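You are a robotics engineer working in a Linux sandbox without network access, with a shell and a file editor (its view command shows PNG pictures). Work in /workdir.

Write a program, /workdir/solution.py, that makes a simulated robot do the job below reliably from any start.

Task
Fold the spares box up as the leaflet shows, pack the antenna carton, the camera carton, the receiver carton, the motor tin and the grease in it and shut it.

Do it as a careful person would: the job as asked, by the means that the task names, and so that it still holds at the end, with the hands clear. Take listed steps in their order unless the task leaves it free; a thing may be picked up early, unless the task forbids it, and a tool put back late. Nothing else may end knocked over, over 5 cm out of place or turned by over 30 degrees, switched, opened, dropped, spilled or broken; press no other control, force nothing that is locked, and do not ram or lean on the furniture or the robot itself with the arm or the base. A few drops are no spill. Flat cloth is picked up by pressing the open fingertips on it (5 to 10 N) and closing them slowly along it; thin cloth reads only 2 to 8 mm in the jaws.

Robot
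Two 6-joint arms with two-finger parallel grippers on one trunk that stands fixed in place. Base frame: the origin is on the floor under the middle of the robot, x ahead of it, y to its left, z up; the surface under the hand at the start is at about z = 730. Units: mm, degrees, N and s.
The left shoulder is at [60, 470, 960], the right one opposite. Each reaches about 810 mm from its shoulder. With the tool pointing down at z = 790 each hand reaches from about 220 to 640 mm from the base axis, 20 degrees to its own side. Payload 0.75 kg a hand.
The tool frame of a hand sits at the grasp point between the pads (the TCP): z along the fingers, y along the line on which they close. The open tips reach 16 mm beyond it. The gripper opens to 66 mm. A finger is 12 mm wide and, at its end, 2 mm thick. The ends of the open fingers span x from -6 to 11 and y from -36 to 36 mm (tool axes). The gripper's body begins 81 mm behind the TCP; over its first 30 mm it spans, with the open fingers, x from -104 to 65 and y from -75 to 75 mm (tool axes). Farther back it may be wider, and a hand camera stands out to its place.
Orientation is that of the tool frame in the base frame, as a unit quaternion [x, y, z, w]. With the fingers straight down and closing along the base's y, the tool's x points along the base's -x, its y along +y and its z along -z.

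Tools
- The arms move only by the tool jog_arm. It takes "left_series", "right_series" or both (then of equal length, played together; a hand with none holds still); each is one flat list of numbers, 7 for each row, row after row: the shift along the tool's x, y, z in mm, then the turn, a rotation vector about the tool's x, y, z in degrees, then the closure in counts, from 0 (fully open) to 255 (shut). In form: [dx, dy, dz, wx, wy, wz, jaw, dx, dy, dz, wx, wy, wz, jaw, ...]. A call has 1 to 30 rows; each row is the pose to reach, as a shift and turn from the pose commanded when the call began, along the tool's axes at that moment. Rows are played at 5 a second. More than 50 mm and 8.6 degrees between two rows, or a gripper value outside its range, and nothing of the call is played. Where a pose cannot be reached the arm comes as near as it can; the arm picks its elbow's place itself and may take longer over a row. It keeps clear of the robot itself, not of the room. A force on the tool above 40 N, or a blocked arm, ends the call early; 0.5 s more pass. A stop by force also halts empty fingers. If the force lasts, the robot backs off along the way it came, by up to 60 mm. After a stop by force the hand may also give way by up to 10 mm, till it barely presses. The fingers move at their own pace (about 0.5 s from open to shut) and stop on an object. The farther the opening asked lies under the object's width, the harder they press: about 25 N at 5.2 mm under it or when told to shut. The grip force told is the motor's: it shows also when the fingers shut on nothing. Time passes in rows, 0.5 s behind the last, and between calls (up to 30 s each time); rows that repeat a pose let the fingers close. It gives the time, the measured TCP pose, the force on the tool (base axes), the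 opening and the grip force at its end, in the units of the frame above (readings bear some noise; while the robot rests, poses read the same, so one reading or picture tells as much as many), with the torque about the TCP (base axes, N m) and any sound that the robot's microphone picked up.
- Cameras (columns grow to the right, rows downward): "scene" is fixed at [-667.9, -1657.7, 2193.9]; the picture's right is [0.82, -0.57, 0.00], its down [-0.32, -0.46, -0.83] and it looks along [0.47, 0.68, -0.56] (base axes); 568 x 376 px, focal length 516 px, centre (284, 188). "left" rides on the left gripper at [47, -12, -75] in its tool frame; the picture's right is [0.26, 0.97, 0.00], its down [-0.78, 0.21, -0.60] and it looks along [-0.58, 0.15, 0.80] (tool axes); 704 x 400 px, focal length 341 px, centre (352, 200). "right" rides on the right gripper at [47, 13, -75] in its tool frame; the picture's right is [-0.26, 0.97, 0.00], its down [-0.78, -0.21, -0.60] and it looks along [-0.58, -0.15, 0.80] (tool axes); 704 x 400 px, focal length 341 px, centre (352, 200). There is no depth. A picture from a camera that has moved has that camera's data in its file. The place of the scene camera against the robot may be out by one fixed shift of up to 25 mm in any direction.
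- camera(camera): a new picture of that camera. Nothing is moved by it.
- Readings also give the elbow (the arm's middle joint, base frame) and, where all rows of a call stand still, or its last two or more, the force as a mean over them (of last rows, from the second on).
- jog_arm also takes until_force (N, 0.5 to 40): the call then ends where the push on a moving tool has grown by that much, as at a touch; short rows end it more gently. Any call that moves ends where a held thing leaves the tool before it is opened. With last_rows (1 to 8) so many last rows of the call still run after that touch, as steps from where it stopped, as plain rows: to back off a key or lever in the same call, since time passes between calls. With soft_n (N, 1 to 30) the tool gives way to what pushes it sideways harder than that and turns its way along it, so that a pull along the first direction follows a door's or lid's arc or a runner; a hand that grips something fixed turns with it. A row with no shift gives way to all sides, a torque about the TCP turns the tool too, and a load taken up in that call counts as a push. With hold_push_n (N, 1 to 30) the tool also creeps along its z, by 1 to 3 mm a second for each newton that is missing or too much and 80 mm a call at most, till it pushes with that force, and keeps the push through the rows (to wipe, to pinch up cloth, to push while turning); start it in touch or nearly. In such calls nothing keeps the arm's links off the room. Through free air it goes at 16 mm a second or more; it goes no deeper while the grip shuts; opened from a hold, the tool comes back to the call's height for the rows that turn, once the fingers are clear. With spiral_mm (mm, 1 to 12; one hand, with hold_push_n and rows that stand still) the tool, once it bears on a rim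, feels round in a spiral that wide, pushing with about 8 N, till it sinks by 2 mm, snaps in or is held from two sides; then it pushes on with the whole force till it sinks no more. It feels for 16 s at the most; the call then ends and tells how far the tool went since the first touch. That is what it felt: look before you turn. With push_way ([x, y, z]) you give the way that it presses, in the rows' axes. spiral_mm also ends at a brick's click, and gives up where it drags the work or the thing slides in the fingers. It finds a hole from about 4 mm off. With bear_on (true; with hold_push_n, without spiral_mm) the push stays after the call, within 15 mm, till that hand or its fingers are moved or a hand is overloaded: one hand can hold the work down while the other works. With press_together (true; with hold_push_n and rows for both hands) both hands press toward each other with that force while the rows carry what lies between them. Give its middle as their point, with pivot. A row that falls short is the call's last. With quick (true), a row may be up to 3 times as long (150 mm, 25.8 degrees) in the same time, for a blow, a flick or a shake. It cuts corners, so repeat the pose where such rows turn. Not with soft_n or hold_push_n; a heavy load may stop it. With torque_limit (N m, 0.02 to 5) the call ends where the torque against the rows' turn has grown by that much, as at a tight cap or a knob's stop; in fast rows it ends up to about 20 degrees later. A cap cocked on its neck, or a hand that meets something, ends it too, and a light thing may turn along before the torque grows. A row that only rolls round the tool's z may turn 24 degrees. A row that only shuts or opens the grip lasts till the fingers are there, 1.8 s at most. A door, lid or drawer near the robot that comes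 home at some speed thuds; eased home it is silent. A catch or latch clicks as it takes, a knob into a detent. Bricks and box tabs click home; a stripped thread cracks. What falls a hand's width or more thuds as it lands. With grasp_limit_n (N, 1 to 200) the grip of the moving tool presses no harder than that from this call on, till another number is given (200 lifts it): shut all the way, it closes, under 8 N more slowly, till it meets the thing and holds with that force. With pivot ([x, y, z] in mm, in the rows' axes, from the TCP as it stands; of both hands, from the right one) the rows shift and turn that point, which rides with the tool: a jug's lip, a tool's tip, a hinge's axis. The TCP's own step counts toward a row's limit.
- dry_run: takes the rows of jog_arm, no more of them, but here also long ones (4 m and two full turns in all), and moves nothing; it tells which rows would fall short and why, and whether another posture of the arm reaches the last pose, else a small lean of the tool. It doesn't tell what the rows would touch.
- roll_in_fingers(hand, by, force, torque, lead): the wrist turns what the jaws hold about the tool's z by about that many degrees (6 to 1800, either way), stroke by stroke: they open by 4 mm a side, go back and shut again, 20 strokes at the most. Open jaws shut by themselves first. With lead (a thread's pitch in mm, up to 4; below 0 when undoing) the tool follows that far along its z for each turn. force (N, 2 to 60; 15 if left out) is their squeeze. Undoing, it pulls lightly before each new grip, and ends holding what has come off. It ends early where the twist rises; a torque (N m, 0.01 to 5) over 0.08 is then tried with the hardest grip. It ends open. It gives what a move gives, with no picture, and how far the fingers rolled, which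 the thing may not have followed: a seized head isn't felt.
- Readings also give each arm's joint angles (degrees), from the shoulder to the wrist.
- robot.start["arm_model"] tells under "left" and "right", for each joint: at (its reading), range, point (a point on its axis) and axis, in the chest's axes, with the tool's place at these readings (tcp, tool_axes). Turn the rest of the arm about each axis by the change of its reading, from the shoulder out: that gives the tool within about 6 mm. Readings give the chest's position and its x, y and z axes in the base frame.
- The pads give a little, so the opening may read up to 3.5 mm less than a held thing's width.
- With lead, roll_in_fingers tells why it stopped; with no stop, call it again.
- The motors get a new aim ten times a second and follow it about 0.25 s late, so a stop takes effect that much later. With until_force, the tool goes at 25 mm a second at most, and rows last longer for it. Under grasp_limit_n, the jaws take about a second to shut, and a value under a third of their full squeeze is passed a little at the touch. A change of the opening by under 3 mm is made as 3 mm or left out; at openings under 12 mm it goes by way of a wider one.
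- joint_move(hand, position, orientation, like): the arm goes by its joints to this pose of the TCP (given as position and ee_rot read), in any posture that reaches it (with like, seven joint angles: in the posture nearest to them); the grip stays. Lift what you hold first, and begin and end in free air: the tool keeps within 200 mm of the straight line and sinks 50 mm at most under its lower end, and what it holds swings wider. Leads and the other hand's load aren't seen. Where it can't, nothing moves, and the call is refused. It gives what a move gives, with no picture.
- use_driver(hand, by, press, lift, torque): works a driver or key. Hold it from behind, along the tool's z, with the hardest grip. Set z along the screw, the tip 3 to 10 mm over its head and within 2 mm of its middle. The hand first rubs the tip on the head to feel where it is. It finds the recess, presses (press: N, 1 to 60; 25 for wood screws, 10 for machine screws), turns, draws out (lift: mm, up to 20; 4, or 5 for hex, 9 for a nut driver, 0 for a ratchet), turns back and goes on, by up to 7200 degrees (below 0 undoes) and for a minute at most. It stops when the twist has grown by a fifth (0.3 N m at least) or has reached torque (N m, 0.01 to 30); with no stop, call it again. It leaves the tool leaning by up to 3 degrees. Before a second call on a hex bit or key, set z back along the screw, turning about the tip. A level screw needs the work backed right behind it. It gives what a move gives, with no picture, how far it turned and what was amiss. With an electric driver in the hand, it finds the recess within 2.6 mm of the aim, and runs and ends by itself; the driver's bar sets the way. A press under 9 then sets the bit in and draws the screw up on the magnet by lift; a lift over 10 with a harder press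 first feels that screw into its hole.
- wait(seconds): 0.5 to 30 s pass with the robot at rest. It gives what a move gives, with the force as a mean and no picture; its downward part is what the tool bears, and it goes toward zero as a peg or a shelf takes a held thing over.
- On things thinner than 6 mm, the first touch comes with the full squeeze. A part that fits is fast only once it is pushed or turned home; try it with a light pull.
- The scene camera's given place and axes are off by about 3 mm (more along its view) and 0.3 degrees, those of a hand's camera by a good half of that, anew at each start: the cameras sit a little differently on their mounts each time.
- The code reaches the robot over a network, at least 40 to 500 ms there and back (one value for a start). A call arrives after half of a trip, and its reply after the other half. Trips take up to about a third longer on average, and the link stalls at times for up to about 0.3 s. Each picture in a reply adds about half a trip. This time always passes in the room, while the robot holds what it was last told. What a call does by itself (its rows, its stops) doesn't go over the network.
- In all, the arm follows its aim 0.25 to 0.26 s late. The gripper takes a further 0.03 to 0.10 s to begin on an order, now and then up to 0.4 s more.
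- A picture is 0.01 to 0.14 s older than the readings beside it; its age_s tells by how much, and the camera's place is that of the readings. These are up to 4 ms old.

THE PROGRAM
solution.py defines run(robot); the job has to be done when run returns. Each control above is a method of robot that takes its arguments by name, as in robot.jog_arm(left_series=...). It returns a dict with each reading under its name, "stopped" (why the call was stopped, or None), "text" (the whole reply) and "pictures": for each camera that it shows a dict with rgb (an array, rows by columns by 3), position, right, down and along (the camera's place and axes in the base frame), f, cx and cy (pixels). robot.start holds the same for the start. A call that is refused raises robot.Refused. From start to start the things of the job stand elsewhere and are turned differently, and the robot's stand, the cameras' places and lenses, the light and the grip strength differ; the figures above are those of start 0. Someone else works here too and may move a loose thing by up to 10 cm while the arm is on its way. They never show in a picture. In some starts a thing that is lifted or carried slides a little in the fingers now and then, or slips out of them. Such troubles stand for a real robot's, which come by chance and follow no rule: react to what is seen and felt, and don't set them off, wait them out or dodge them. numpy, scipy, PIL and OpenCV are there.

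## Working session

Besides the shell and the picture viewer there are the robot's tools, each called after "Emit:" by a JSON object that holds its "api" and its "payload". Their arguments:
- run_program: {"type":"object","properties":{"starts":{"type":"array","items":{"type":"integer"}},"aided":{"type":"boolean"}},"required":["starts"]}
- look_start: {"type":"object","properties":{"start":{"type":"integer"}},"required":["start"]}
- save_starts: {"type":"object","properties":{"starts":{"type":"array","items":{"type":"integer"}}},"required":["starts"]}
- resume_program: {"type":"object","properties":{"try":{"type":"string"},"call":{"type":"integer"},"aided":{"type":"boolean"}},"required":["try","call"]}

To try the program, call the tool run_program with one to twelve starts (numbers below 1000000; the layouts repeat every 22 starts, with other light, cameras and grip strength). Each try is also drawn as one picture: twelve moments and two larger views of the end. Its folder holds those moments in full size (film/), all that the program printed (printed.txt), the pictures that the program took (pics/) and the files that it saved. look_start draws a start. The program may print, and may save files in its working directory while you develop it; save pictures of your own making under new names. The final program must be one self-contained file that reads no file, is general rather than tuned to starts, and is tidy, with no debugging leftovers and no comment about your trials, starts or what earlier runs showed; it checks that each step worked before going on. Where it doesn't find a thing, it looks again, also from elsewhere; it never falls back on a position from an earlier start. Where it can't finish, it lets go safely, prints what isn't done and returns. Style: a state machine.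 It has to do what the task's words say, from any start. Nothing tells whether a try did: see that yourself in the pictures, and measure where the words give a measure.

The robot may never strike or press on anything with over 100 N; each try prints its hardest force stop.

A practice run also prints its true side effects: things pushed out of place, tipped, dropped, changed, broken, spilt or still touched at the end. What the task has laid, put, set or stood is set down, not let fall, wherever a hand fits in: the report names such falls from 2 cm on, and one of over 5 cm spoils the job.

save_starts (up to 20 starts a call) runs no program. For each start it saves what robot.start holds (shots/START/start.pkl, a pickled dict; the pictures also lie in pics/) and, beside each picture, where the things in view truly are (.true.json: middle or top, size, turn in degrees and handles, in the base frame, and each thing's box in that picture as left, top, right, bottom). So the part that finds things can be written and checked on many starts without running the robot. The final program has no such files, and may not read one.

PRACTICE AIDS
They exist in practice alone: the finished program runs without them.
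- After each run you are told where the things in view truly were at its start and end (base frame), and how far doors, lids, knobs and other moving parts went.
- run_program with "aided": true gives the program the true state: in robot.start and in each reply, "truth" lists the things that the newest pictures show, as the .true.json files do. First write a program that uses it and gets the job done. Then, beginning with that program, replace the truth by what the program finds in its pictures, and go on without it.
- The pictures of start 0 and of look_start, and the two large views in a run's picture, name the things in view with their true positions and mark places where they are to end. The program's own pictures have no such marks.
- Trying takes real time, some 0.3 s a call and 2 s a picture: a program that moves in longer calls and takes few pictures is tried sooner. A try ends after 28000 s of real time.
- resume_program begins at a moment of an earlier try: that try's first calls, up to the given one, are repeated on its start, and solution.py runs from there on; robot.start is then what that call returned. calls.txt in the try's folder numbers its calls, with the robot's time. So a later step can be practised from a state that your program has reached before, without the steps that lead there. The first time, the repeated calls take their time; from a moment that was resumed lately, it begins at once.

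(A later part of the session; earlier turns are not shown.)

```bash
cd /workdir; cat src/1_geo.py
```

```text
"""Folds the spares box, packs the five spares in it and shuts it.

The hand cameras first measure the flat card from several postures, which calibrates both arms. After that every
move is planned in the box's own frame (u towards the lid, v to its left, z up from the table) and is checked by
fitting a hinged model of the card to a new picture. Units are mm, degrees and N.
"""
from collections import Counter, namedtuple
from dataclasses import dataclass
from enum import Enum
from itertools import product

import cv2
import numpy as np
from scipy.spatial.transform import Rotation

TABLE = 730.0
STAND_FRONT, STAND_BOTTOM, STAND_TOP = 176.0, 775.0, 838.0
SIGN = {"left": 1, "right": -1}
OTHER = {"left": "right", "right": "left"}


class Trouble(Exception):
    """A step did not work out."""


class LostHold(Trouble):
    """What the fingers held has left them."""


# ---------------------------------------------------------------------------------------------------- geometry

def frame(shift=(0, 0, 0), turn=(0, 0, 0)):
    pose = np.eye(4)
    pose[:3, :3] = cv2.Rodrigues(np.radians(np.asarray(turn, float)))[0]
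    pose[:3, 3] = shift
    return pose


def at(x, y, z):
    return frame((x, y, z))


def rx(angle):
    return frame(turn=(angle, 0, 0))


def ry(angle):
    return frame(turn=(0, angle, 0))


def rz(angle):
    return frame(turn=(0, 0, angle))


def on_table(x, y, yaw=0.0):
    return frame((x, y, TABLE), (0, 0, yaw))


def yaw_of(pose):
    return float(np.degrees(np.arctan2(pose[1, 0], pose[0, 0])))


def inverse(pose):
    result = np.eye(4)
    result[:3, :3] = pose[:3, :3].T
    result[:3, 3] = -pose[:3, :3].T @ pose[:3, 3]
    return result


def apply(pose, points):
    return np.asarray(points, float) @ pose[:3, :3].T + pose[:3, 3]


def step_between(start, end):
    """Shift and rotation vector that lead from one pose to another, in the axes of the first."""
    step = inverse(start) @ end
    return np.r_[step[:3, 3], Rotation.from_matrix(step[:3, :3]).as_rotvec(degrees=True)]


def apart(start, end):
    step = step_between(start, end)
    return np.linalg.norm(step[:3]), np.linalg.norm(step[3:])


def blend(start, end, share):
    step = step_between(start, end) * share
    return start @ frame(step[:3], step[3:])


def raised(pose, height):
    return at(0, 0, height) @ pose


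def glide(start, end, parts=6):
    """Level poses along a straight line, turning the shorter way about the vertical."""
    turn = (yaw_of(end) - yaw_of(start) + 180) % 360 - 180
    return [frame(start[:3, 3] + (end[:3, 3] - start[:3, 3]) * share, (0, 0, yaw_of(start) + turn * share))
            for share in np.linspace(0, 1, parts + 1)]


def ray(angle):
    """Direction (y, z) of a panel that lay towards -y and has been folded by this angle."""
    return np.array([-np.cos(np.radians(angle)), np.sin(np.radians(angle))])


def tween(keys, parts):
    """The key rows with evenly spaced rows between them."""
    keys = np.array(keys, float)
    return [keys[0]] + [a + (b - a) * k / parts for a, b in zip(keys, keys[1:]) for k in range(1, parts + 1)]


def block(xs, ys, zs):
    return np.array(list(product(xs, ys, zs)), float)


def common_area(*solids):
    """The area that two convex solids share when seen from above."""
    return cv2.intersectConvexConvex(*(cv2.convexHull(solid[:, :2].astype(np.float32)) for solid in solids))[0]


DOWN = ry(180)
MIRROR = np.diag([1.0, -1.0, 1.0, 1.0])
FINGERTIPS = at(-3, 0, -16)


# -------------------------------------------------------------------------------------------------------- arms

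def finger_solids(gap):
    finger = [np.vstack([block((-2, 9), (0, 2.5), (17.5,)), block((-27, 27), (5, 26), (-47,))]),
              block((-27, 29), (5, 30), (-72, -47))]
    return [(part + (0, gap / 2, 0)) * (1, s, 1) for part in finger for s in (1, -1)]


HAND_SOLIDS = [block((-26, 28), (-80, 80), (-101, -69)), block((-107, -30), (-25, 25), (-148, -92)),
               block((25, 70), (-33, 33), (-100, -64)), block((-40, 40), (-40, 40), (-260, -98))]


class Arm:
    """One arm's kinematics, as built and as calibrated."""

    UPPER, FOREARM, WRIST = np.array([59.55, 0.0, 300.0]), 300.0, 199.7
    RANGE = np.array([[-175, 175], [-104, 70], [18, 178], [-175, 175], [8, 126], [-175, 175]], float)
    # Expected errors of: joint zeros, shoulder place and tilt, elbow, forearm, camera place and axes.
    SPREAD = np.array([.8, .4, .5, 2.5, 2, 2.5, 4, 4, 4, .3, .3] + [1.4] * 6 + [1.6] * 3 + [.15] * 3)
    PERFECT = np.zeros(len(SPREAD))

    def __init__(self, name):
        self.shoulder = np.array([60.0, 470.0 * SIGN[name], 960.0])
        self.sense = np.array([-SIGN[name], 1, 1, -SIGN[name], 1, -SIGN[name]])
        self.errors = self.PERFECT.copy()

    def links(self, joints, errors):
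        a = (joints + errors[:6]) * self.sense
        chain = [frame(self.shoulder + errors[6:9], (*errors[9:11], 0)) @ rz(a[0])]
        for link in (ry(a[1]), frame(self.UPPER + errors[11:14], (0, a[2] - 90, 0)),
                     frame(errors[14:17] + (self.FOREARM, 0, 0), (a[3], 0, 0)), ry(a[4]),
                     frame((self.WRIST, 0, 0), (a[5], 0, 0)), ry(90)):
            chain.append(chain[-1] @ link)
        return chain

    def read_pose(self, joints):
        return self.links(joints, self.PERFECT)[-1]

    def true_pose(self, joints):
        return self.links(joints, self.errors)[-1]

    def camera(self, joints, mount, errors=None):
        errors = self.errors if errors is None else errors
        return self.links(joints, errors)[-1] @ mount @ frame(errors[17:20], errors[20:23])

    def read_joints(self, pose, side=1):
        """Joint angles at which the arm would read this pose, with the wrist bent to this side."""
        wrist = pose[:3, 3] - self.WRIST * pose[:3, 2] - self.shoulder
        upper, crank = np.linalg.norm(self.UPPER), np.degrees(np.arctan2(self.UPPER[0], self.UPPER[2]))
        span = np.clip(np.linalg.norm(wrist), 20, upper + self.FOREARM - 1e-6)
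        waist = np.degrees(np.arctan2(wrist[1], wrist[0]))
        rise = np.degrees(np.arctan2(wrist[2], np.hypot(wrist[0], wrist[1])))
        spread = np.degrees(np.arccos((upper ** 2 + span ** 2 - self.FOREARM ** 2) / (2 * upper * span)))
        bend = np.degrees(np.arccos((upper ** 2 + self.FOREARM ** 2 - span ** 2) / (2 * upper * self.FOREARM)))
        shoulder, elbow = 90 - rise - spread - crank, 180 - bend + crank
        r = inverse(rz(waist) @ ry(shoulder + elbow - 90)) @ pose @ ry(-90)
        pitch = np.degrees(np.arccos(np.clip(r[0, 0], -1, 1)))
        roll, spin = np.degrees(np.arctan2(side * r[[1, 0], [0, 1]], side * r[[2, 0], [0, 2]] * (-1, 1)))
        return self.sense * (waist, shoulder, elbow, roll, side * pitch, spin)

    def solve(self, pose):
        """Joint readings at which the tool truly has this pose; a pose out of reach gives a stretched arm."""
        goal = pose
        for _ in range(3):
            joints = self.read_joints(goal) - self.errors[:6]
            goal = goal @ inverse(self.true_pose(joints)) @ pose
        return joints

    def margin(self, joints):
        """Degrees left to the nearest joint limit or to a straight wrist."""
        return min(np.min(joints - self.RANGE[:, 0]), np.min(self.RANGE[:, 1] - joints))

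    def within_reach(self, pose):
        """The pose, drawn in towards the shoulder if the arm is too short for it."""
        inward = (self.shoulder - pose[:3, 3]) * (1, 1, 0) / 100
        nearer = (at(*inward * percent) @ pose for percent in range(12))
        return next((each for each in nearer if self.margin(self.solve(each)) > 1), pose)

    def room(self, poses, gap=66):
        """The least margin along a path: degrees to a joint limit, or mm to the stand that the robot keeps clear of."""
        path = np.array([self.solve(pose) for pose in poses])
        if np.any(np.abs(np.diff(path, axis=0)) > 70):
            return -99.0
        points = np.vstack([(solid[:, None] * share + solid * (1 - share)).reshape(-1, 3)
                            for solid in HAND_SOLIDS + finger_solids(gap) for share in (0.25, 0.5)])
        x, _, z = np.vstack([apply(self.read_pose(joints), points) for joints in path]).T
        return min(*map(self.margin, path), np.maximum(x - STAND_FRONT, z - STAND_TOP).min())

    def torques(self, joints, force):
        """Joint torques (N m) that make the tool push with this force."""
        chain = self.links(joints, self.errors)
        return self.sense * [np.cross(link[:3, axis], chain[-1][:3, 3] - link[:3, 3]) @ force / 1000
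                             for link, axis in zip(chain, (2, 1, 1, 0, 1, 0))]


@dataclass
class Way:
    """A waypoint: true tool pose, jaw opening, and the force that the tool is to push with (base axes)."""
    pose: np.ndarray
    gap: float
    force: np.ndarray = (0.0, 0.0, 0.0)

    def towards(self, other, share):
        return Way(blend(self.pose, other.pose, share), self.gap + (other.gap - self.gap) * share,
                   np.add(self.force, np.subtract(other.force, self.force) * share))

    def slack(self):
        return Way(self.pose, self.gap)

    def raised(self, height):
        return Way(raised(self.pose, height), self.gap)


class Hand:
    """A hand's readings, and the commands that bring its soft, sticky joints to a waypoint."""

    # The joints' sag and friction in degrees: a constant, and a part for each metre that the arm is stretched out.
    SAG = np.array([[0, 0, .11, 0, 0, 0], [0, 2.15, .85, 0, 0, 0]])
    FRICTION = np.array([[.1, 0, .4, .19, .25, .18], [0, 1.7, 0, 0, 0, 0]])
    STIFFNESS = np.array([1.2, 3.5, 3.8, .8, 2.3, .5])

    def __init__(self, name, reply):
        self.name, self.arm = name, Arm(name)
        self.trend, self.drift = np.zeros(6), np.zeros(6)
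        self.read(reply)
        self.aim = Way(self.pose, self.gap)
        self.sent, self.sent_is_known = self.reading, False

    def read(self, reply):
        turn = Rotation.from_quat(reply[self.name + "_ee_rot"]).as_rotvec(degrees=True)
        self.reading = frame(reply[self.name + "_position"], turn)
        self.joints = self.arm.read_joints(self.reading, 1 if reply[self.name + "_joint angles"][5] > 0 else -1)
        self.gap, self.load = reply[self.name + "_finger_gap"], reply[self.name + "_wrist_force"][2]

    @property
    def pose(self):
        return self.arm.true_pose(self.joints)

    def settle(self):
        """Takes the place where the hand stands as its aim."""
        self.aim = Way(self.pose, self.aim.gap)

    def commands(self, start, ways):
        joints, result = self.arm.solve(start.pose), []
        least = min(0.5, self.arm.margin(joints) - 1)
        for way in ways:
            before, joints = joints, self.arm.solve(way.pose)
            if self.arm.margin(joints) < least:
                raise Trouble(f"the {self.name} hand cannot reach {way.pose[:3, 3].round()}")
            self.trend = np.clip(self.trend + (joints - before) / 0.06, -1, 1)
            wrist = way.pose[:3, 3] - Arm.WRIST * way.pose[:3, 2] - self.arm.shoulder
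            stretch = np.array([1, np.hypot(wrist[0], wrist[1]) / 1000])
            lead = stretch @ self.FRICTION * self.trend + self.arm.torques(joints, way.force) / self.STIFFNESS
            result.append((self.arm.read_pose(joints - stretch @ self.SAG - self.drift + lead), way.gap))
        return result

    def learn(self, joints_before):
        """Takes the lag that is left after a move through free air into account."""
        wanted = self.arm.solve(self.aim.pose)
        moved = (np.abs(self.trend) > 0.99) & (np.abs(wanted - joints_before) > 0.1)
        self.drift = np.clip(self.drift + 0.65 * moved * (self.joints - wanted), -0.8, 0.8)


class Rig:
    """Both hands, and all calls to the robot."""

    def __init__(self, robot):
        self.robot = robot
        self.hands = {name: Hand(name, robot.start) for name in SIGN}
        self.heard = ""

    def call(self, control, **arguments):
        try:
            reply = getattr(self.robot, control)(**arguments)
        except self.robot.Refused as refusal:
            raise Trouble(f"{control} was refused: {refusal}") from refusal
        if "left_position" in reply:
            for hand in self.hands.values():
                hand.read(reply)
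        self.heard += reply.get("heard") or ""
        return reply

    def swing(self, name, pose):
        """A joint move; afterwards the commanded pose is known exactly."""
        hand = self.hands[name]
        joints = hand.arm.solve(pose)
        command = hand.arm.read_pose(joints)
        self.call("joint_move", hand=name, position=command[:3, 3].tolist(),
                  orientation=Rotation.from_matrix(command[:3, :3]).as_quat().tolist(),
                  like=np.insert(joints, 2, 0).tolist())
        hand.sent, hand.sent_is_known, hand.drift = command, True, np.zeros(6)
        hand.settle()

    def play(self, paths, step=25, turn=7, dwell=0, free=False, **options):
        """Runs hands through their waypoints, which are paired one to one. With free, no contact is expected."""
        hands = [self.hands[name] for name in paths]
        if free:
            for hand in hands:
                hand.settle()
        count = max(len(path) for path in paths.values())
        keys = [[hand.aim, *paths[hand.name]] + paths[hand.name][-1:] * (count - len(paths[hand.name])) for hand in hands]
        dense = [[] for _ in hands]
        for i in range(count):
            size = max(max(*np.divide(apart(key[i].pose, key[i + 1].pose), (step, turn)),
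                           np.linalg.norm(np.subtract(key[i + 1].force, key[i].force)) / 6) for key in keys)
            parts = max(1, int(np.ceil(size - 1e-6)))
            for ways, key in zip(dense, keys):
                ways += [key[i].towards(key[i + 1], k / parts) for k in range(1, parts + 1)]
        rows = [hand.commands(hand.aim, ways + ways[-1:] * dwell) for hand, ways in zip(hands, dense)]
        before = [hand.joints for hand in hands]
        for hand, key in zip(hands, keys):
            hand.aim = key[-1]
        self.send(hands, list(zip(*rows)), options)
        if free:
            for hand, joints in zip(hands, before):
                hand.learn(joints)

    def send(self, hands, rows, options):
        """Sends rows of (command, gap), one pair for each hand, in as many calls as they need."""
        short, last = [], [hand.sent for hand in hands]
        for row in rows:
            parts = 1 + int(max(max(np.divide(apart(a, b), (48, 8.4))) for a, (b, _) in zip(last, row)))
            short += [[(blend(a, b, k / parts), gap) for a, (b, gap) in zip(last, row)] for k in range(1, parts + 1)]
            last = [command for command, _ in row]
        for first in range(0, len(short), 30):
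            series = {}
            for hand, column in zip(hands, zip(*short[first:first + 30])):
                series[hand.name + "_series"] = [round(float(value), 3) for command, gap in column for value in
                                                 (*step_between(hand.sent, command), np.clip(255 - gap * 255 / 66, 0, 255))]
                hand.sent = column[-1][0]
            reply = self.call("jog_arm", **series, **options)
            reason = reply["stopped"] or next((key for key in reply if "out of reach" in key), None)
            if reason:
                for hand in self.hands.values():
                    hand.sent, hand.sent_is_known = hand.reading, False
                    hand.settle()
                raise (LostHold if "left the tool" in reason else Trouble)(reason)

    def insist(self, name, ways, **options):
        """Moves a hand whose fingers may lose their hold on the way; both hands then take up their aims again."""
        paths = {hand.name: ways if hand.name == name else [hand.aim] for hand in self.hands.values()}
        try:
            self.play({name: ways}, **options)
        except LostHold:
            self.play(paths, **options)

    def press(self, name, ways, limit):
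        """Goes on through waypoints one at a time, till the hand reads this much upward force."""
        for way in ways:
            if self.hands[name].load > limit:
                return
            self.play({name: [way]})

    def route(self, name, goal, clear):
        """Waypoints up to a clear height, over to the goal with all joints turning evenly, and down."""
        hand = self.hands[name]
        start, end = (hand.arm.within_reach(raised(pose, max(0, TABLE + clear + 16 - pose[2, 3])))
                      for pose in (hand.pose, goal.pose))
        first, last = hand.arm.solve(start), hand.arm.solve(end)
        ways = [Way(start, hand.aim.gap)]
        parts = 1 + int(np.abs(last - first).max() / 20)
        for share in np.arange(1, parts) / parts:
            pose = hand.arm.true_pose(first + (last - first) * share)
            dip = start[2, 3] + (end[2, 3] - start[2, 3]) * share - pose[2, 3]
            pose = hand.arm.within_reach(raised(pose, max(dip, 0)))
            ways.append(Way(pose, hand.aim.gap + (goal.gap - hand.aim.gap) * share))
        return ways + [Way(end, goal.gap), goal]

    def go(self, name, *ways, clear=85, exact=True):
        """Travels to the first waypoint from above, on through the others, and corrects what is left."""
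        hand = self.hands[name]
        self.play({name: self.route(name, ways[0], clear) + list(ways[1:])}, step=30, turn=8, free=True)
        for _ in range(2 * exact):
            if apart(hand.pose, hand.aim.pose)[0] > 1.2:
                self.play({name: [hand.aim]}, free=True)

    def lower(self, name, way, *heights):
        """Comes straight down to a waypoint, and makes up for the lag that shows at each of these heights."""
        for height in heights:
            self.play({name: [way.raised(height)]}, step=12, free=True)
        self.play({name: [way]}, step=8)

    def rest(self, *names):
        """Eases hands off what they touch and takes them out of the way."""
        for name in names:
            hand, home = self.hands[name], at(330, 300 * SIGN[name], 930) @ rx(-15 * SIGN[name]) @ DOWN
            if np.any(hand.aim.force):
                hand.settle()
                self.play({name: [hand.aim, hand.aim.raised(10)]}, step=10)
            if apart(hand.pose, home)[0] > 25:
                self.go(name, Way(home, hand.aim.gap), clear=130, exact=False)
            if not hand.sent_is_known:
                self.swing(name, raised(home, 12))


class Bench:
    """Writes a hand's moves in a frame whose -y points to that hand's side, as for the right hand."""

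    def __init__(self, rig, name, pose):
        self.rig, self.hand, self.pose = rig, rig.hands[name], pose
        self.flip = MIRROR if name == "left" else np.eye(4)

    def go(self, *ways, **options):
        self.rig.go(self.hand.name, *ways, **options)

    def play(self, *ways, **options):
        self.rig.play({self.hand.name: list(ways)}, **options)

    def insist(self, *ways, **options):
        self.rig.insist(self.hand.name, list(ways), **options)

    def press(self, ways, limit):
        self.rig.press(self.hand.name, ways, limit)

    def way(self, tool, gap, force=(0, 0)):
        axes = self.pose @ self.flip
        return Way(axes @ tool @ self.flip, gap, axes[:3, 1:3] @ force)

    def tips(self, point, lean, gap, force=(0, 0), offset=0.0):
        """Puts the middle of the fingertips at (y, z); the hand leans to its own side."""
        return self.way(at(0, *point) @ rx(lean) @ DOWN @ FINGERTIPS @ at(0, -offset, 0), gap, force)

    def outer(self, point, lean, gap, force=(0, 0)):
        return self.tips(point, lean, gap, force, -gap / 2)

    def inner(self, point, lean, gap, force=(0, 0)):
        return self.tips(point, lean, gap, force, gap / 2 + 1)

    def outer_place(self):
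        tool = self.flip @ inverse(self.pose) @ self.hand.pose @ self.flip
        return apply(tool, (3, -self.hand.gap / 2, 16))[1:]
```

```bash
cd /workdir; ls runs/068_start19/ runs/068_start19/pics | tail -40
```

```text
runs/068_start19/:
calls.txt
ckpt.pkl
film
film.png
im_502.png
im_504.png
im_516.png
im_518.png
im_524.png
joints.pkl
pics
printed.txt
shots.pkl
solution.py
trace.txt

runs/068_start19/pics:
562_left.json
562_left.png
564_left.json
564_left.png
576_left.json
576_left.png
578_left.json
578_left.png
584_left.json
584_left.png
```

```bash
cd /workdir; cat src/3_box.py
```

```text
class Cameras:
    """Points the hand cameras and takes their pictures."""

    ATTITUDES = ((15, 0), (15, 15), (30, 0), (30, 15), (0, 0), (0, 15), (-15, 15), (-15, 30), (-30, 30))

    def __init__(self, rig):
        self.rig, self.white = rig, {}
        self.mounts = {name: self.mount(name, rig.robot.start["pictures"][name]) for name in SIGN}

    def mount(self, name, shot):
        axes = Rotation.from_matrix(np.column_stack([shot["right"], shot["down"], shot["along"]]))
        return inverse(self.rig.hands[name].reading) @ frame(shot["position"], axes.as_rotvec(degrees=True))

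    def viewpoint(self, name, target, height, yaw=0, attitudes=ATTITUDES):
        """A tool pose, this high over the table, from which the target (x, y) is in the middle of the picture."""
        arm = self.rig.hands[name].arm
        for tilt, lean in attitudes:
            pose = rx(-SIGN[name] * lean) @ rz(SIGN[name] * yaw) @ ry(tilt) @ DOWN
            along, eye = (pose @ self.mounts[name])[:3, 2:].T
            pose[:3, 3] = (*target[:2], TABLE) - eye + along * (height + eye[2]) / along[2]
            lowest = apply(pose, np.vstack(HAND_SOLIDS + finger_solids(66)))[:, 2].min()
            if pose[0, 3] > 180 and lowest > TABLE + 50 and arm.room([pose, raised(pose, -25)]) > 10:
                return pose
        return None

    def take(self, name):
        shot = self.rig.call("camera", camera=name)["pictures"][name]
        hand, other = self.rig.hands[name], self.rig.hands[OTHER[name]]
        self.mounts[name] = self.mount(name, shot)
        blockers = [apply(hand.pose, solid) for solid in finger_solids(hand.gap)]
        blockers += [apply(other.pose, solid) for solid in finger_solids(other.gap) + HAND_SOLIDS]
        blockers.append(block((0, STAND_FRONT), (-560, 560), (STAND_BOTTOM, STAND_TOP)))
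        lens = shot["f"], np.array([shot["cx"], shot["cy"]]) - 0.5, shot["rgb"].shape[:2]
        picture = Picture(hand.arm.camera(hand.joints, self.mounts[name]), lens, blockers, shot["rgb"], self.white.get(name))
        self.white[name] = picture.white
        return picture

    def look(self, name, target, height=190, yaw=0, attitudes=ATTITUDES):
        """A picture of a place on the table; None if the hand cannot get it into view."""
        pose = self.viewpoint(name, target, height, yaw, attitudes)
        if pose is None:
            return None
        self.rig.play({name: self.rig.route(name, Way(pose, 66), 130)}, step=35, turn=8, dwell=1, free=True)
        return self.take(name)


# ------------------------------------------------------------------------------------------------ folding the box

SIDES_PLACE, ENDS_PLACE = on_table(324, 0, 0), on_table(330, -62, 90)
WINGS_PLACE, PACKING_PLACE = on_table(470, 0, 180), on_table(330, -28, 90)
HEM = ("front wall", "wall top", "inner wall")
LID = ("back wall", "lid", "flap")


def over_panels(*panels, behind=0.0):
    """The point (y, z) reached from a crease along panels given as (fold, length), and so far behind the last."""
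    angles = np.cumsum([fold for fold, _ in panels])
    along = sum(length * ray(angle) for angle, (_, length) in zip(angles, panels))
    return (0, CARD / 2) + along - behind * ray(angles[-1] + 90)


class Box:
    """What is known of the box, and the ways to measure, move and hold it."""

    # Where a hand looks from to calibrate its arm: u of the target, height, yaw, tilt and lean.
    POSTURES = ((40, 280, 0, 15, 0), (130, 110, 0, -15, 30), (190, 100, -40, 0, 0), (-50, 110, -120, 0, 30),
                (-50, 110, 0, 30, 45), (60, 110, 160, 15, 45), (-50, 140, 160, 30, -10),
                (90, 150, -90, 15, 15), (120, 150, 110, 15, 30), (60, 170, 30, 30, 20))
    SURE, LIKELY = 0.94, 0.85

    def __init__(self, rig, cameras):
        self.rig, self.cameras = rig, cameras
        self.pose, self.folds = None, dict.fromkeys(list(MODEL.panels)[1:], 0.0)
        self.guesses, self.moved, self.picture = [], (), None
        self.watch, self.hold = ("left", 40, 0), None

    def find(self):
        """The flat card's rough pose, from the first place where a camera sees enough of it."""
        for name, target in (("left", (420, 90)), ("right", (420, 40)), ("left", (420, 260)), ("right", (420, -180))):
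            self.rig.rest(OTHER[name])
            picture = self.cameras.look(name, target, 300)
            pose = search(picture, self.folds, range(-180, 180, 8))
            fit = align(picture, pose, self.folds, [], UNCALIBRATED)
            if fit.found > 100 and fit.share > 0.6:
                return on_table(*fit.pose[:2, 3], yaw_of(fit.pose))
        raise Trouble("the flat box is not to be seen")

    def calibrate(self):
        """Measures the flat card from several postures of each arm, and fits the arms' errors to that."""
        arms = {name: hand.arm for name, hand in self.rig.hands.items()}
        pose, sightings = self.find(), []
        for name, hand in self.rig.hands.items():
            self.rig.rest(OTHER[name])
            earlier = len(sightings)
            for u, height, yaw, tilt, lean in self.POSTURES:
                if len(sightings) == earlier + 7:
                    break
                attitudes = [(tilt - less, lean + more) for less, more in product((0, 12, 24), (0, 12, 24))]
                picture = self.cameras.look(name, apply(pose, (u, 0, 0)), height, yaw, attitudes)
                if picture is None:
                    continue
                fit = align(picture, pose, self.folds, [], UNCALIBRATED, (40, 24, 12, 6, 3, 3))
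                if fit.share < 0.85:
                    guess = search(picture, self.folds, yaw_of(pose) + np.arange(-16, 17, 8))
                    fit = max(fit, align(picture, guess, self.folds, [], UNCALIBRATED), key=lambda each: each.found)
                if fit.found > 50 and fit.share > 0.7:
                    sightings.append(Sighting(name, hand.joints, self.cameras.mounts[name],
                                              inverse(picture.camera) @ fit.pose, fit.information))
                    pose, misfit = calibrate(arms, sightings, pose)
                    if misfit > 150:
                        raise Trouble("the box did not lie still")
            if len(sightings) < earlier + 5:
                raise Trouble(f"the {name} camera saw too little of the box")
        self.pose = pose

    def expect(self, *outcomes, certain=False):
        """Notes how the creases may stand next, likeliest first. Unless certain, they may also differ or stay as they are."""
        self.guesses = [{**self.folds, **outcome} for outcome in outcomes] + [self.folds] * (not certain)
        self.moved = () if certain else sorted({name for outcome in outcomes for name in outcome})

    def inspect(self):
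        """Measures the box's pose and creases, if anything has touched it; searches if it is not where it was."""
        if not self.guesses:
            return
        name, u, v = self.watch
        place, results = self.pose, []
        for height, yaw, part in ((190, 0, 1), (260, -20, 0.5), (330, 15, 0), (220, 0, 0.6)):
            picture = self.cameras.look(name, apply(place, (u * part, v * part, 0)), height, yaw)
            if picture is None:
                continue
            result = measure(picture, place, self.guesses, self.moved)
            for angles in self.guesses:
                if result.trust < self.SURE:
                    pose = search(picture, angles, yaw_of(place) + np.arange(-96, 97, 8))
                    creases = [crease for crease in angles if angles[crease] or crease in self.moved]
                    result = max(result, measure(picture, pose, [angles], creases), key=lambda each: each.trust)
            results.append(result)
            if result.trust > self.SURE and apart(result.pose, place)[0] < 45:
                break
            place = result.pose if result.trust > self.LIKELY else place
        else:
            results.sort(key=lambda each: each.trust)
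        if not results or results[-1].trust < self.LIKELY:
            raise Trouble("the box does not look as it should")
        _, self.pose, self.folds, self.picture = results[-1]
        self.guesses, self.moved = [], ()

    def bench(self, name, u, v):
        """A hand's bench at a point of the box, with the box's axes that come nearest to the robot's."""
        return Bench(self.rig, name, self.pose @ at(u, v, 0) @ rz(-90 * round(yaw_of(self.pose) / 90)))

    def is_at(self, place, slack=1):
        shift, turn = apart(self.pose, place)
        return shift < 9 * slack and turn < 4 * slack

    def let_go(self):
        if self.hold:
            self.hold = None
            self.guesses = self.guesses or [self.folds]
        self.rig.rest(*sorted(SIGN, key=lambda name: -self.rig.hands[name].pose[2, 3]))

    def bring(self, place):
        for _ in range(4):
            if self.is_at(place):
                return
            self.let_go()
            self.expect()
            walls = [name for name in SIGN if self.folds[name + " side"] > 70]
            if walls:
                self.carry(place, walls)
            else:
                self.drag(place)
            self.rig.rest(OTHER[self.watch[0]])
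            self.inspect()
        if not self.is_at(place, 2):
            raise Trouble("the box cannot be moved to its place")

    def drag(self, place):
        """Slides the flat card with the fingertips of both hands."""
        poses, paths = glide(self.pose, place), {}
        for name, hand in self.rig.hands.items():
            choices = [[at(*apply(pose, (u, v * SIGN[name], CARD))) @ rx(-SIGN[name] * lean) @ DOWN @ FINGERTIPS
                        for pose in poses] for (u, v), lean in product(((0, 108), (45, 75), (-35, 75)), (10, 20, 30, 38))]
            paths[name] = max(choices, key=lambda path, arm=hand.arm: min(arm.room(path, 0), 14))
        for name, path in paths.items():
            self.rig.go(name, Way(raised(path[0], 10), 0), exact=False)
        self.rig.play({name: [Way(path[0], 0)] for name, path in paths.items()}, step=4)
        pulls = {}
        for name, path in paths.items():
            self.rig.press(name, [Way(path[0], 0, (0, 0, -force)) for force in (3, 6, 9)], 12)
            down, along = self.rig.hands[name].aim.force, (path[-1] - path[0])[:3, 3]
            pull = down + 3 * along / (np.linalg.norm(along) + 3)
            pulls[name] = [Way(pose, 0, pull) for pose in path] + [Way(path[-1], 0, down)]
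        self.rig.play(pulls, step=10)
        self.rig.play({name: [Way(hand.pose, 0), Way(raised(hand.pose, 12), 0), Way(raised(hand.pose, 60), 0)]
                       for name, hand in self.rig.hands.items()}, step=12)
        self.pose = place

    def carry(self, place, walls):
        """Takes the box by one of its standing sides and slides it."""
        poses = glide(self.pose, place)
        choices = [(name, [pose @ at(0, SIDE_V * SIGN[wall], 28) @ rz(turn) @ DOWN @ FINGERTIPS for pose in poses])
                   for name in SIGN for wall in walls for turn in (0, 180)]
        name, path = max(choices, key=lambda choice: self.rig.hands[choice[0]].arm.room(choice[1], 36))
        self.rig.go(name, Way(raised(path[0], 30), 36), clear=100)
        self.rig.play({name: [Way(path[0], 36)] + [Way(path[0], 0)] * 4}, step=10)
        if self.rig.hands[name].gap > 1.0:
            self.pose = place
            self.rig.play({name: [Way(pose, 0) for pose in path[1:]]}, step=15, turn=6)
        end = self.rig.hands[name].aim.pose
        self.rig.play({name: [Way(end, 30), Way(end, 30), Way(raised(end, 60), 30)]}, step=12)

    def prepare(self, place, worker, watch, hold):
        """Has the box at its place, held by the other hand at (u, v, lean, force) and measured by the worker's camera."""
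        self.watch = worker, *watch
        if self.hold == (worker, hold) and self.is_at(place, 2.5) and self.rig.hands[worker].sent_is_known:
            return
        self.bring(place)
        self.let_go()
        u, v, lean, force = hold
        bench = self.bench(OTHER[worker], u, v)
        self.hold = worker, hold
        self.expect()
        bench.go(bench.tips((0, 13), lean, 0))
        bench.play(bench.tips((0, CARD), lean, 0), bench.tips((0, CARD), lean, 0, (0, 7 - force)), step=4)
        bench.press([bench.tips((0, CARD), lean, 0, (0, -force - more)) for more in (-3.5, 0, 3.5)], force + 6)
        self.inspect()
        if apart(self.bench(OTHER[worker], u, v).pose, bench.pose)[0] > 12 or not self.is_at(place, 2.5):
            raise Trouble("the box has moved")


class Folder:
    """The folds. Card springs back, so each crease is taken well past the angle at which it is to stay."""

    def __init__(self, rig, box):
        self.rig, self.box, self.hem_place = rig, box, None

    def pry(self, bench, reach, gap, lean, push, lift):
        """Slowly raises a flat panel by the friction of a finger pushed against its edge. Tells whether it came along."""
        holder = self.rig.hands[OTHER[bench.hand.name]]
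        held, top = holder.aim, 42

        def push_on(keys, step):
            ways = [bench.outer(point, lean + more, gap, force) for point, more, force in keys]
            braces = [Way(held.pose, held.gap, held.force - np.multiply(way.force, (0.6, 0.6, 0))) for way in ways]
            self.rig.play({bench.hand.name: ways, holder.name: braces}, step=step)

        start = -reach - 9
        bench.go(bench.outer((start, 50), lean, gap), bench.outer((start, 6), lean, gap))
        bench.press([bench.outer((start, z), lean, gap) for z in (2.5, 0.5, -1.5, -3, -4.5)], 9)
        bench.pose = raised(bench.pose, np.clip(bench.outer_place()[1], -3, 2.5))
        bench.hand.aim = bench.outer((start, 0), lean, gap)
        push_on([((start + 3, 0), 0, (0, -2)), *(((-reach, 0), 0, (force, -3)) for force in (2, 4, 7, push))], 3)
        edge = bench.outer_place()[0]
        bench.hand.aim = bench.outer((edge, 0), lean, gap, (push, -3))
        crease = np.array([edge + reach, 0])
        under = crease[0] > 10
        if not under:
            push_on([(crease + reach * ray(a), a / 4, lift * min(a / 20, 1) * ray(a + 90)
                      - push * np.interp(a, (25, 45), (1, 0.7)) * ray(a))
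                     for a in top * np.linspace(0, 1, 14 + reach // 3) ** 1.25], 5)
        end, lean = bench.outer_place(), lean + (0 if under else top / 4)
        bench.hand.settle()
        push_on([(point, 0, (0, 0)) for point in (end, end + (-8, 2), (start - 6, end[1] + 2))], 8)
        return under or np.linalg.norm(end - crease - reach * ray(top)) < 6 + reach / 30

    def sweep(self, bench, reach, radii, top, force, leans, gaps):
        """Pushes a raised panel over from behind; the distance from its crease, the lean and the opening change on the way."""
        def way(angle, share=1):
            radius = np.interp(angle, (0, 30, 70, 140, 156), (reach - 2, reach - 9, radii[0], *radii))
            gap = np.interp(angle, (100, 150), gaps)
            push = share * force * np.interp(angle, (10, 90, 180), (0, 0.8, 1.3)) * ray(angle + 90)
            y, z = over_panels((angle, radius), behind=1.5 if gap else 3.5)
            return bench.outer((y, max(z, 4)), np.interp(angle, (30, 110), leans), gap, push)

        free = min(top, 144)
        bench.go(bench.outer((-reach - 14, 22), leans[0], gaps[0]), bench.outer((-reach - 9, 4), leans[0], gaps[0]), clear=0)
        bench.play(*(way(angle) for angle in (*range(2, free, 6), free)), step=5, dwell=2)
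        bench.press([way(angle) for angle in range(free + 4, top + 1, 4)], 25)
        clear = [bench.outer((-0.9 * reach, z), leans[1], gaps[0]) for z in (0.8 * reach, reach + 30)]
        bench.play(*(way(angle, 0) for angle in np.arange(min(top - 10, 150), top / 2, -12)), *clear, step=8)

    def side(self, name):
        box = self.box
        box.prepare(SIDES_PLACE, name, (20, 50 * SIGN[name]), (0, -30 * SIGN[name], 27, 15))
        bench, side = box.bench(name, 0, SIDE_V * SIGN[name]), name + " side"
        box.expect({side: 86, name + " front ear": -38, name + " back ear": -38}, {side: 30})
        if box.folds[side] > 55 or self.pry(bench, 46, 66, 10, 14, 4.5):
            self.sweep(bench, 46, (33, 36), 172, 4, (30, 26), (66, 14))

    def ear(self, name, which):
        """Pinches an ear of a standing side from above and turns it inward."""
        box, end = self.box, 1 if which == "back" else -1
        box.prepare(SIDES_PLACE, name, (20, 50 * SIGN[name]), (0, -30 * SIGN[name], 27, 15))
        bench, ear = box.bench(name, end * EAR_U, SIDE_V * SIGN[name]), f"{name} {which} ear"
        side, start, top, rest = box.folds[name + " side"], box.folds[ear], 156, 85

        def pinch(angle, gap=0, height=27, side=84):
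            place = at(0, 0, CARD / 2) @ rx(90 - side) @ rz(end * angle) @ at(end * 34, 0, height)
            return bench.way(place @ rz(90 - end * 90) @ DOWN @ FINGERTIPS, gap)

        box.expect({ear: 80})
        bench.go(pinch(start, 32, 75, side), pinch(start, 32, 52, side))
        bench.play(pinch(start, 32, 27, side), *[pinch(start, 0, 27, side)] * 4, step=10)
        if bench.hand.gap < 1:
            rest = start
        else:
            bench.play(*(pinch(angle) for angle in (*np.arange(start, top, 8), top)), turn=8, dwell=1)
            bench.play(*(pinch(angle) for angle in np.linspace(top, rest, 10)), turn=8)
        bench.play(*[pinch(rest, 20, 27, side)] * 3, pinch(rest, 20, 80, side), step=12)

    def flatten_back_ear(self, name):
        """Squeezes a back ear against its side, so that it stays clear of the rising back wall. Tells if it was caught."""
        box = self.box
        box.prepare(SIDES_PLACE, name, (20, 50 * SIGN[name]), (0, -30 * SIGN[name], 27, 15))
        bench = box.bench(name, EAR_U, SIDE_V * SIGN[name])

        def finger(x, y, gap=66, height=24, lean=10):
            return bench.way(at(x, y, height) @ rx(lean) @ rz(180) @ DOWN @ FINGERTIPS @ at(0, gap / 2, 0), gap)

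        box.expect({name + " back ear": 95})
        bench.go(finger(32, 24, height=80), finger(32, 24, height=52))
        bench.play(finger(30, 24), *(finger(*-38 * ray(angle) * (1, -1)) for angle in (55, 75, 95, 115, 135)),
                   finger(-28, 20, 40), finger(-28, 10, 16, lean=7), *[finger(-28, 4.5, 0, lean=4)] * 4, step=12)
        caught = bench.hand.gap > 3.5
        bench.play(*[finger(-28, 20, 30)] * 2, finger(-28, 20, 30, 85), step=12)
        return caught

    def find_hem_place(self):
        """A place for the box at which the flat front panel and the fingers behind it keep clear of other things."""
        (x, y), half, cell = ENDS_PLACE[:2, 3], 19, 4.0
        strip = x, y - 160
        self.box.let_go()
        picture = self.box.cameras.look("right", strip, 280)
        marks = picture.plan(clutter(picture), strip, half, cell, TABLE + 20).sum(0)
        edge = strip[1] + cell * (np.flatnonzero(marks > 5).max(initial=0) - half)
        return on_table(x, np.clip(edge + 203, y, y + 90), yaw_of(ENDS_PLACE))

    def hem_bench(self, held_at=30):
        if self.hem_place is None:
            self.hem_place = self.find_hem_place()
        self.box.prepare(self.hem_place, "right", (-60, 0), (held_at, 0, 38, 17))
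        return self.box.bench("right", -FRONT_U, 0)

    def raise_front(self):
        bench, front = self.hem_bench(), HEM[0]
        self.box.expect({front: 41}, {front: 12})
        if self.box.folds[front] > 15 or self.pry(bench, 97, 66, 10, 9, 3):
            self.sweep(bench, 97, (70, 70), 88, 2.5, (30, 22), (40, 40))

    def crease_wall_top(self):
        """Pinches the front panel just beyond the front wall and bends it there."""
        bench, start = self.hem_bench(), self.box.folds[HEM[0]]

        def pinch(front, top, gap=0, along=1):
            return bench.tips(over_panels((front, WALL), (top, along)), 90 - front - top, gap)

        self.box.expect(dict(zip(HEM, (30, 40, 0))))
        bench.go(pinch(start, 0, 30, 85), pinch(start, 0, 30, 62))
        bench.play(pinch(start, 0, 30), *[pinch(start, 0)] * 4, step=10)
        if bench.hand.gap < 1:
            return bench.play(*[pinch(start, 0, 30)] * 2, pinch(start, 0, 30, 85), step=12)
        bench.play(*(pinch(*angles) for angles in tween([(start, 0), (14, 92)], 12)))
        return bench.play(pinch(31, 45), *[pinch(31, 45, 20)] * 2, pinch(31, 45, 20, 75))

    def roll_hem(self, bench):
        """Stands the front wall up and rolls the inner wall over the ears, till its tabs drag on the base."""
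        def roll(front, top, inner, along, lean, gap, push, down, behind=2.5):
            point = over_panels((front, WALL), (top, WALL_TOP), (inner, along), behind=behind)
            return bench.inner(point, lean, gap, (push, -down))

        def shove(front, lean, behind=1.5):
            return bench.outer(over_panels((front, 38), behind=behind), lean, 46)

        start = [self.box.folds[name] for name in HEM]
        keys = [(*start, 26, 15, 54, 0, 0), (82, 55, 3, 26, 15, 54, 3, 0), (84, 75, 10, 26, 15, 54, 2, 5),
                (86, 80, 25, 27, 12, 52, 1, 8), (88, 82, 45, 30, 8, 46, 0, 6), (89, 85, 60, 35, 2, 36, 0, 3)]
        self.box.expect(dict(zip(HEM, (50, 53, 45))), dict(zip(HEM, (45, 50, 10))))
        if start[2] < 30:
            bench.go(roll(*keys[0], 28).raised(60), roll(*keys[0], 28))
            bench.play(*(roll(*key) for key in tween(keys[:2], 5) + tween(keys[1:], 2)[1:]), step=8)
        else:
            bench.go(shove(start[0], 45, 25).raised(60), shove(start[0], 45, 25))
            bench.play(*(shove(*key) for key in tween([(start[0], 45), (88, 25)], 5)),
                       *(roll(*key) for key in ((88, 60, 55, 30, 12, 42, 0, 0), *keys[-2:])), step=8)

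    def lock_hem(self):
        """Squeezes the hem shut and presses its tabs into their slots. Tells whether they clicked."""
        bench = self.hem_bench(48)

        def clamp(y, z, lean, gap, down=0):
            return bench.inner((y, z), lean, gap, (0, -down))

        self.roll_hem(bench)
        self.box.expect(dict(zip(HEM, (90, 90, 89))), dict(zip(HEM, (50, 53, 52))), certain=True)
        self.rig.heard = ""
        for _ in range(2):
            # Rocking the hand one way lifts the tabs over the base, rocking it back sets them into the slots.
            bench.insist(clamp(27, 8, -4, 30), clamp(27, 7, -7, 30), step=4, grasp_limit_n=200)
            squeeze = ((22, -7, 22), (16, -5, 14), (10, -3, 6), (6, -1, 0), (6, 1, 0), (5, -1, 0), (5, -4, 0))
            for y, lean, gap in squeeze:
                bench.insist(clamp(y, 7, lean, gap, 2), dwell=1)
            bench.insist(clamp(5, 7, -2, 0), dwell=3, grasp_limit_n=9)
            bench.insist(*[clamp(5, 7, -2, 0, 18)] * 3, clamp(5, 7, -2, 0))
            if "click" in self.rig.heard:
                break
        bench.play(*[clamp(16, 8, 2, 24)] * 2, clamp(16, 62, 2, 24), step=8, grasp_limit_n=200)
        bench.play(*[clamp(7, 62, 0, 0)] * 2, clamp(7, 53, 0, 0), step=5)
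        bench.play(clamp(7, 49, 0, 0), *[clamp(7, 49, 0, 0, 18)] * 2, clamp(7, 50, 0, 0), clamp(7, 70, 0, 0), step=5)
        return "click" in self.rig.heard

    def flap(self):
        box = self.box
        box.prepare(ENDS_PLACE, "left", (275, 0), (172, 0, 41, 17))
        bench = box.bench("left", FLAP_U, 0)
        box.expect({"flap": 62}, {"flap": 20})
        if self.pry(bench, 37, 24, 13, 15, 6):
            self.sweep(bench, 37, (26.5, 26.5), 125, 7, (33, 45), (0, 0))

    def wing(self, side):
        box, name = self.box, side if abs(yaw_of(WINGS_PLACE)) < 90 else OTHER[side]
        box.prepare(WINGS_PLACE, name, (140, 45 * SIGN[side]), (170, -8 * SIGN[side], 34, 18))
        bench, wing = box.bench(name, WING_U, WING_V * SIGN[side]), side + " wing"
        box.expect({wing: 92}, {wing: 25})
        if box.folds[wing] > 55 or self.pry(bench, 39, 30, 13, 14, 5):
            self.sweep(bench, 38, (26.5, 27.5), 172, 5, (30, 28), (50, 14))

    def back_the_box(self):
        """Sets the right fingertips on the front wall's upper edge, so that the box cannot slide away from its lid."""
        box = self.box
        if box.hold == "front" and box.is_at(PACKING_PLACE, 2.5):
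            return
        box.bring(PACKING_PLACE)
        box.let_go()
        box.inspect()
        box.let_go()
        stop, box.hold = box.bench("right", -FRONT_U - CARD / 2, 0), "front"
        stop.go(stop.tips((-20, 90), 52, 8), stop.tips((-5, 54), 52, 8))
        stop.play(stop.tips((2.5, 45), 52, 8), stop.tips((2.5, 45), 52, 8, (1, -5)), step=4)
        stop.press([stop.tips((2.5, 45), 52, 8, (1, -force)) for force in (9, 13)], 18)

    def crease_back(self, bench):
        """Pulls the lid up by its flap, which bends the back wall's crease and leaves room for a finger."""
        flap = self.box.folds["flap"]

        def pinch(back, gap=0, along=13, bend=0, pull=0):
            point = over_panels((back, FLAP_U - BACK_U), (flap - bend, along))
            return bench.tips(point, 90 - back - flap + bend, gap, pull * (ray(back) + ray(back + 90) / 2))

        bench.go(pinch(0, 34, 75), pinch(0, 34, 45))
        bench.play(pinch(0, 34), *[pinch(0)] * 4, step=10)
        rest = 24 * (bench.hand.gap > 1)
        if rest:
            bench.play(*(pinch(56 * share, bend=7 * share, pull=4) for share in np.linspace(0, 1, 13)[1:]), step=15)
            bench.play(*(pinch(back) for back in np.linspace(46, rest, 4)), step=15)
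        bench.play(*[pinch(rest, 24)] * 2, pinch(rest, 24, 60), step=15)

    def raise_back(self):
        self.back_the_box()
        self.box.watch = "left", 110, 0
        self.box.expect({"back wall": 22, "lid": 2})
        self.crease_back(self.box.bench("left", BACK_U, 0))

    def shut(self):
        """The left hand stands the back wall up and swings the lid over while the right hand tucks the flap in."""
        box = self.box
        self.back_the_box()
        bench, front = box.bench("left", BACK_U, 0), box.bench("right", BACK_U, 0)
        back_wall, lid_length = LID_U - BACK_U, FLAP_U - LID_U

        def lift(back, lid, lean, force=0, along=98, gap=0, behind=2):
            point = over_panels((back, back_wall), (lid, along + 16), behind=behind) - 16 * ray(max(back + lid, 113 - lean))
            return bench.inner(point, lean, gap, force * ray(back + lid + 90))

        def clamp(lid, force, push):
            upper = over_panels((90, back_wall), (lid, 52), behind=2)
            span = upper - (-2.5, 32)
            return bench.inner(upper, np.degrees(np.arctan2(span[1], span[0])), np.linalg.norm(span) - 2,
                               force * ray(lid + 180) + (push, 0))

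        def tuck(lid, flap, force=0, behind=2):
            point = over_panels((90, back_wall), (lid, lid_length), (flap, 22), behind=behind)
            return front.outer(point * (-1, 1), 45, 0, force * ray(180 + lid + flap) * (-1, 1))

        box.watch = "left", 20, 0
        box.expect(*(dict(zip(LID, folds)) for folds in ((89, 91, 88), (45, 40, 65), (45, 15, 65), (88, 70, 65), (88, 83, 15))))
        bench.go(bench.tips((-200, 120), 40, 0), bench.tips((-182, 26), 52, 0), lift(14, 0, 52, behind=12), clear=130)
        keys = [(20, 2, 52, 0, 98, 0), (45, 10, 52, 1, 98, 0), (70, 12, 52, 1.5, 98, 0), (84, 14, 52, 2, 80, 30),
                (86, 22, 54, 3, 52, 64), (90, 45, 53, 4, 52, 64)]
        bench.play(*(lift(*key) for key in tween(keys, 3)[1:]), *(clamp(lid, 5, 4) for lid in (50, 55, 60, 64)), step=10)
        self.rig.play({"right": [front.hand.aim.slack(), front.outer((-142, 50), 50, 8), front.outer((-154, 75), 45, 0),
                                 tuck(64, 62, 0, 10)],
                       "left": [clamp(64, 5, 1)]}, step=10)
        self.rig.play({"right": [tuck(64, 62), tuck(64, 85, 3), tuck(64, 110, 6), tuck(70, 108, 6), tuck(77, 102, 6)],
                       "left": [clamp(64, 5, 1), clamp(64, 5, 4), clamp(64, 5, 8), clamp(70, 5, 8), clamp(77, 6, 8)]}, step=6)
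        self.rig.play({"right": [tuck(77, 90), tuck(77, 90, 0, 20)], "left": [clamp(77, 7, 4), clamp(77, 7, 3)]}, step=6)
        bench.play(clamp(84, 7, 3), clamp(90, 7, 3), step=6, dwell=2)
        bench.hand.settle()
        pose = bench.hand.pose
        bench.play(bench.hand.aim, *(Way(at(0, y, z) @ pose, 66) for y, z in ((12, 12), (60, 70))), step=8)
        box.let_go()
```

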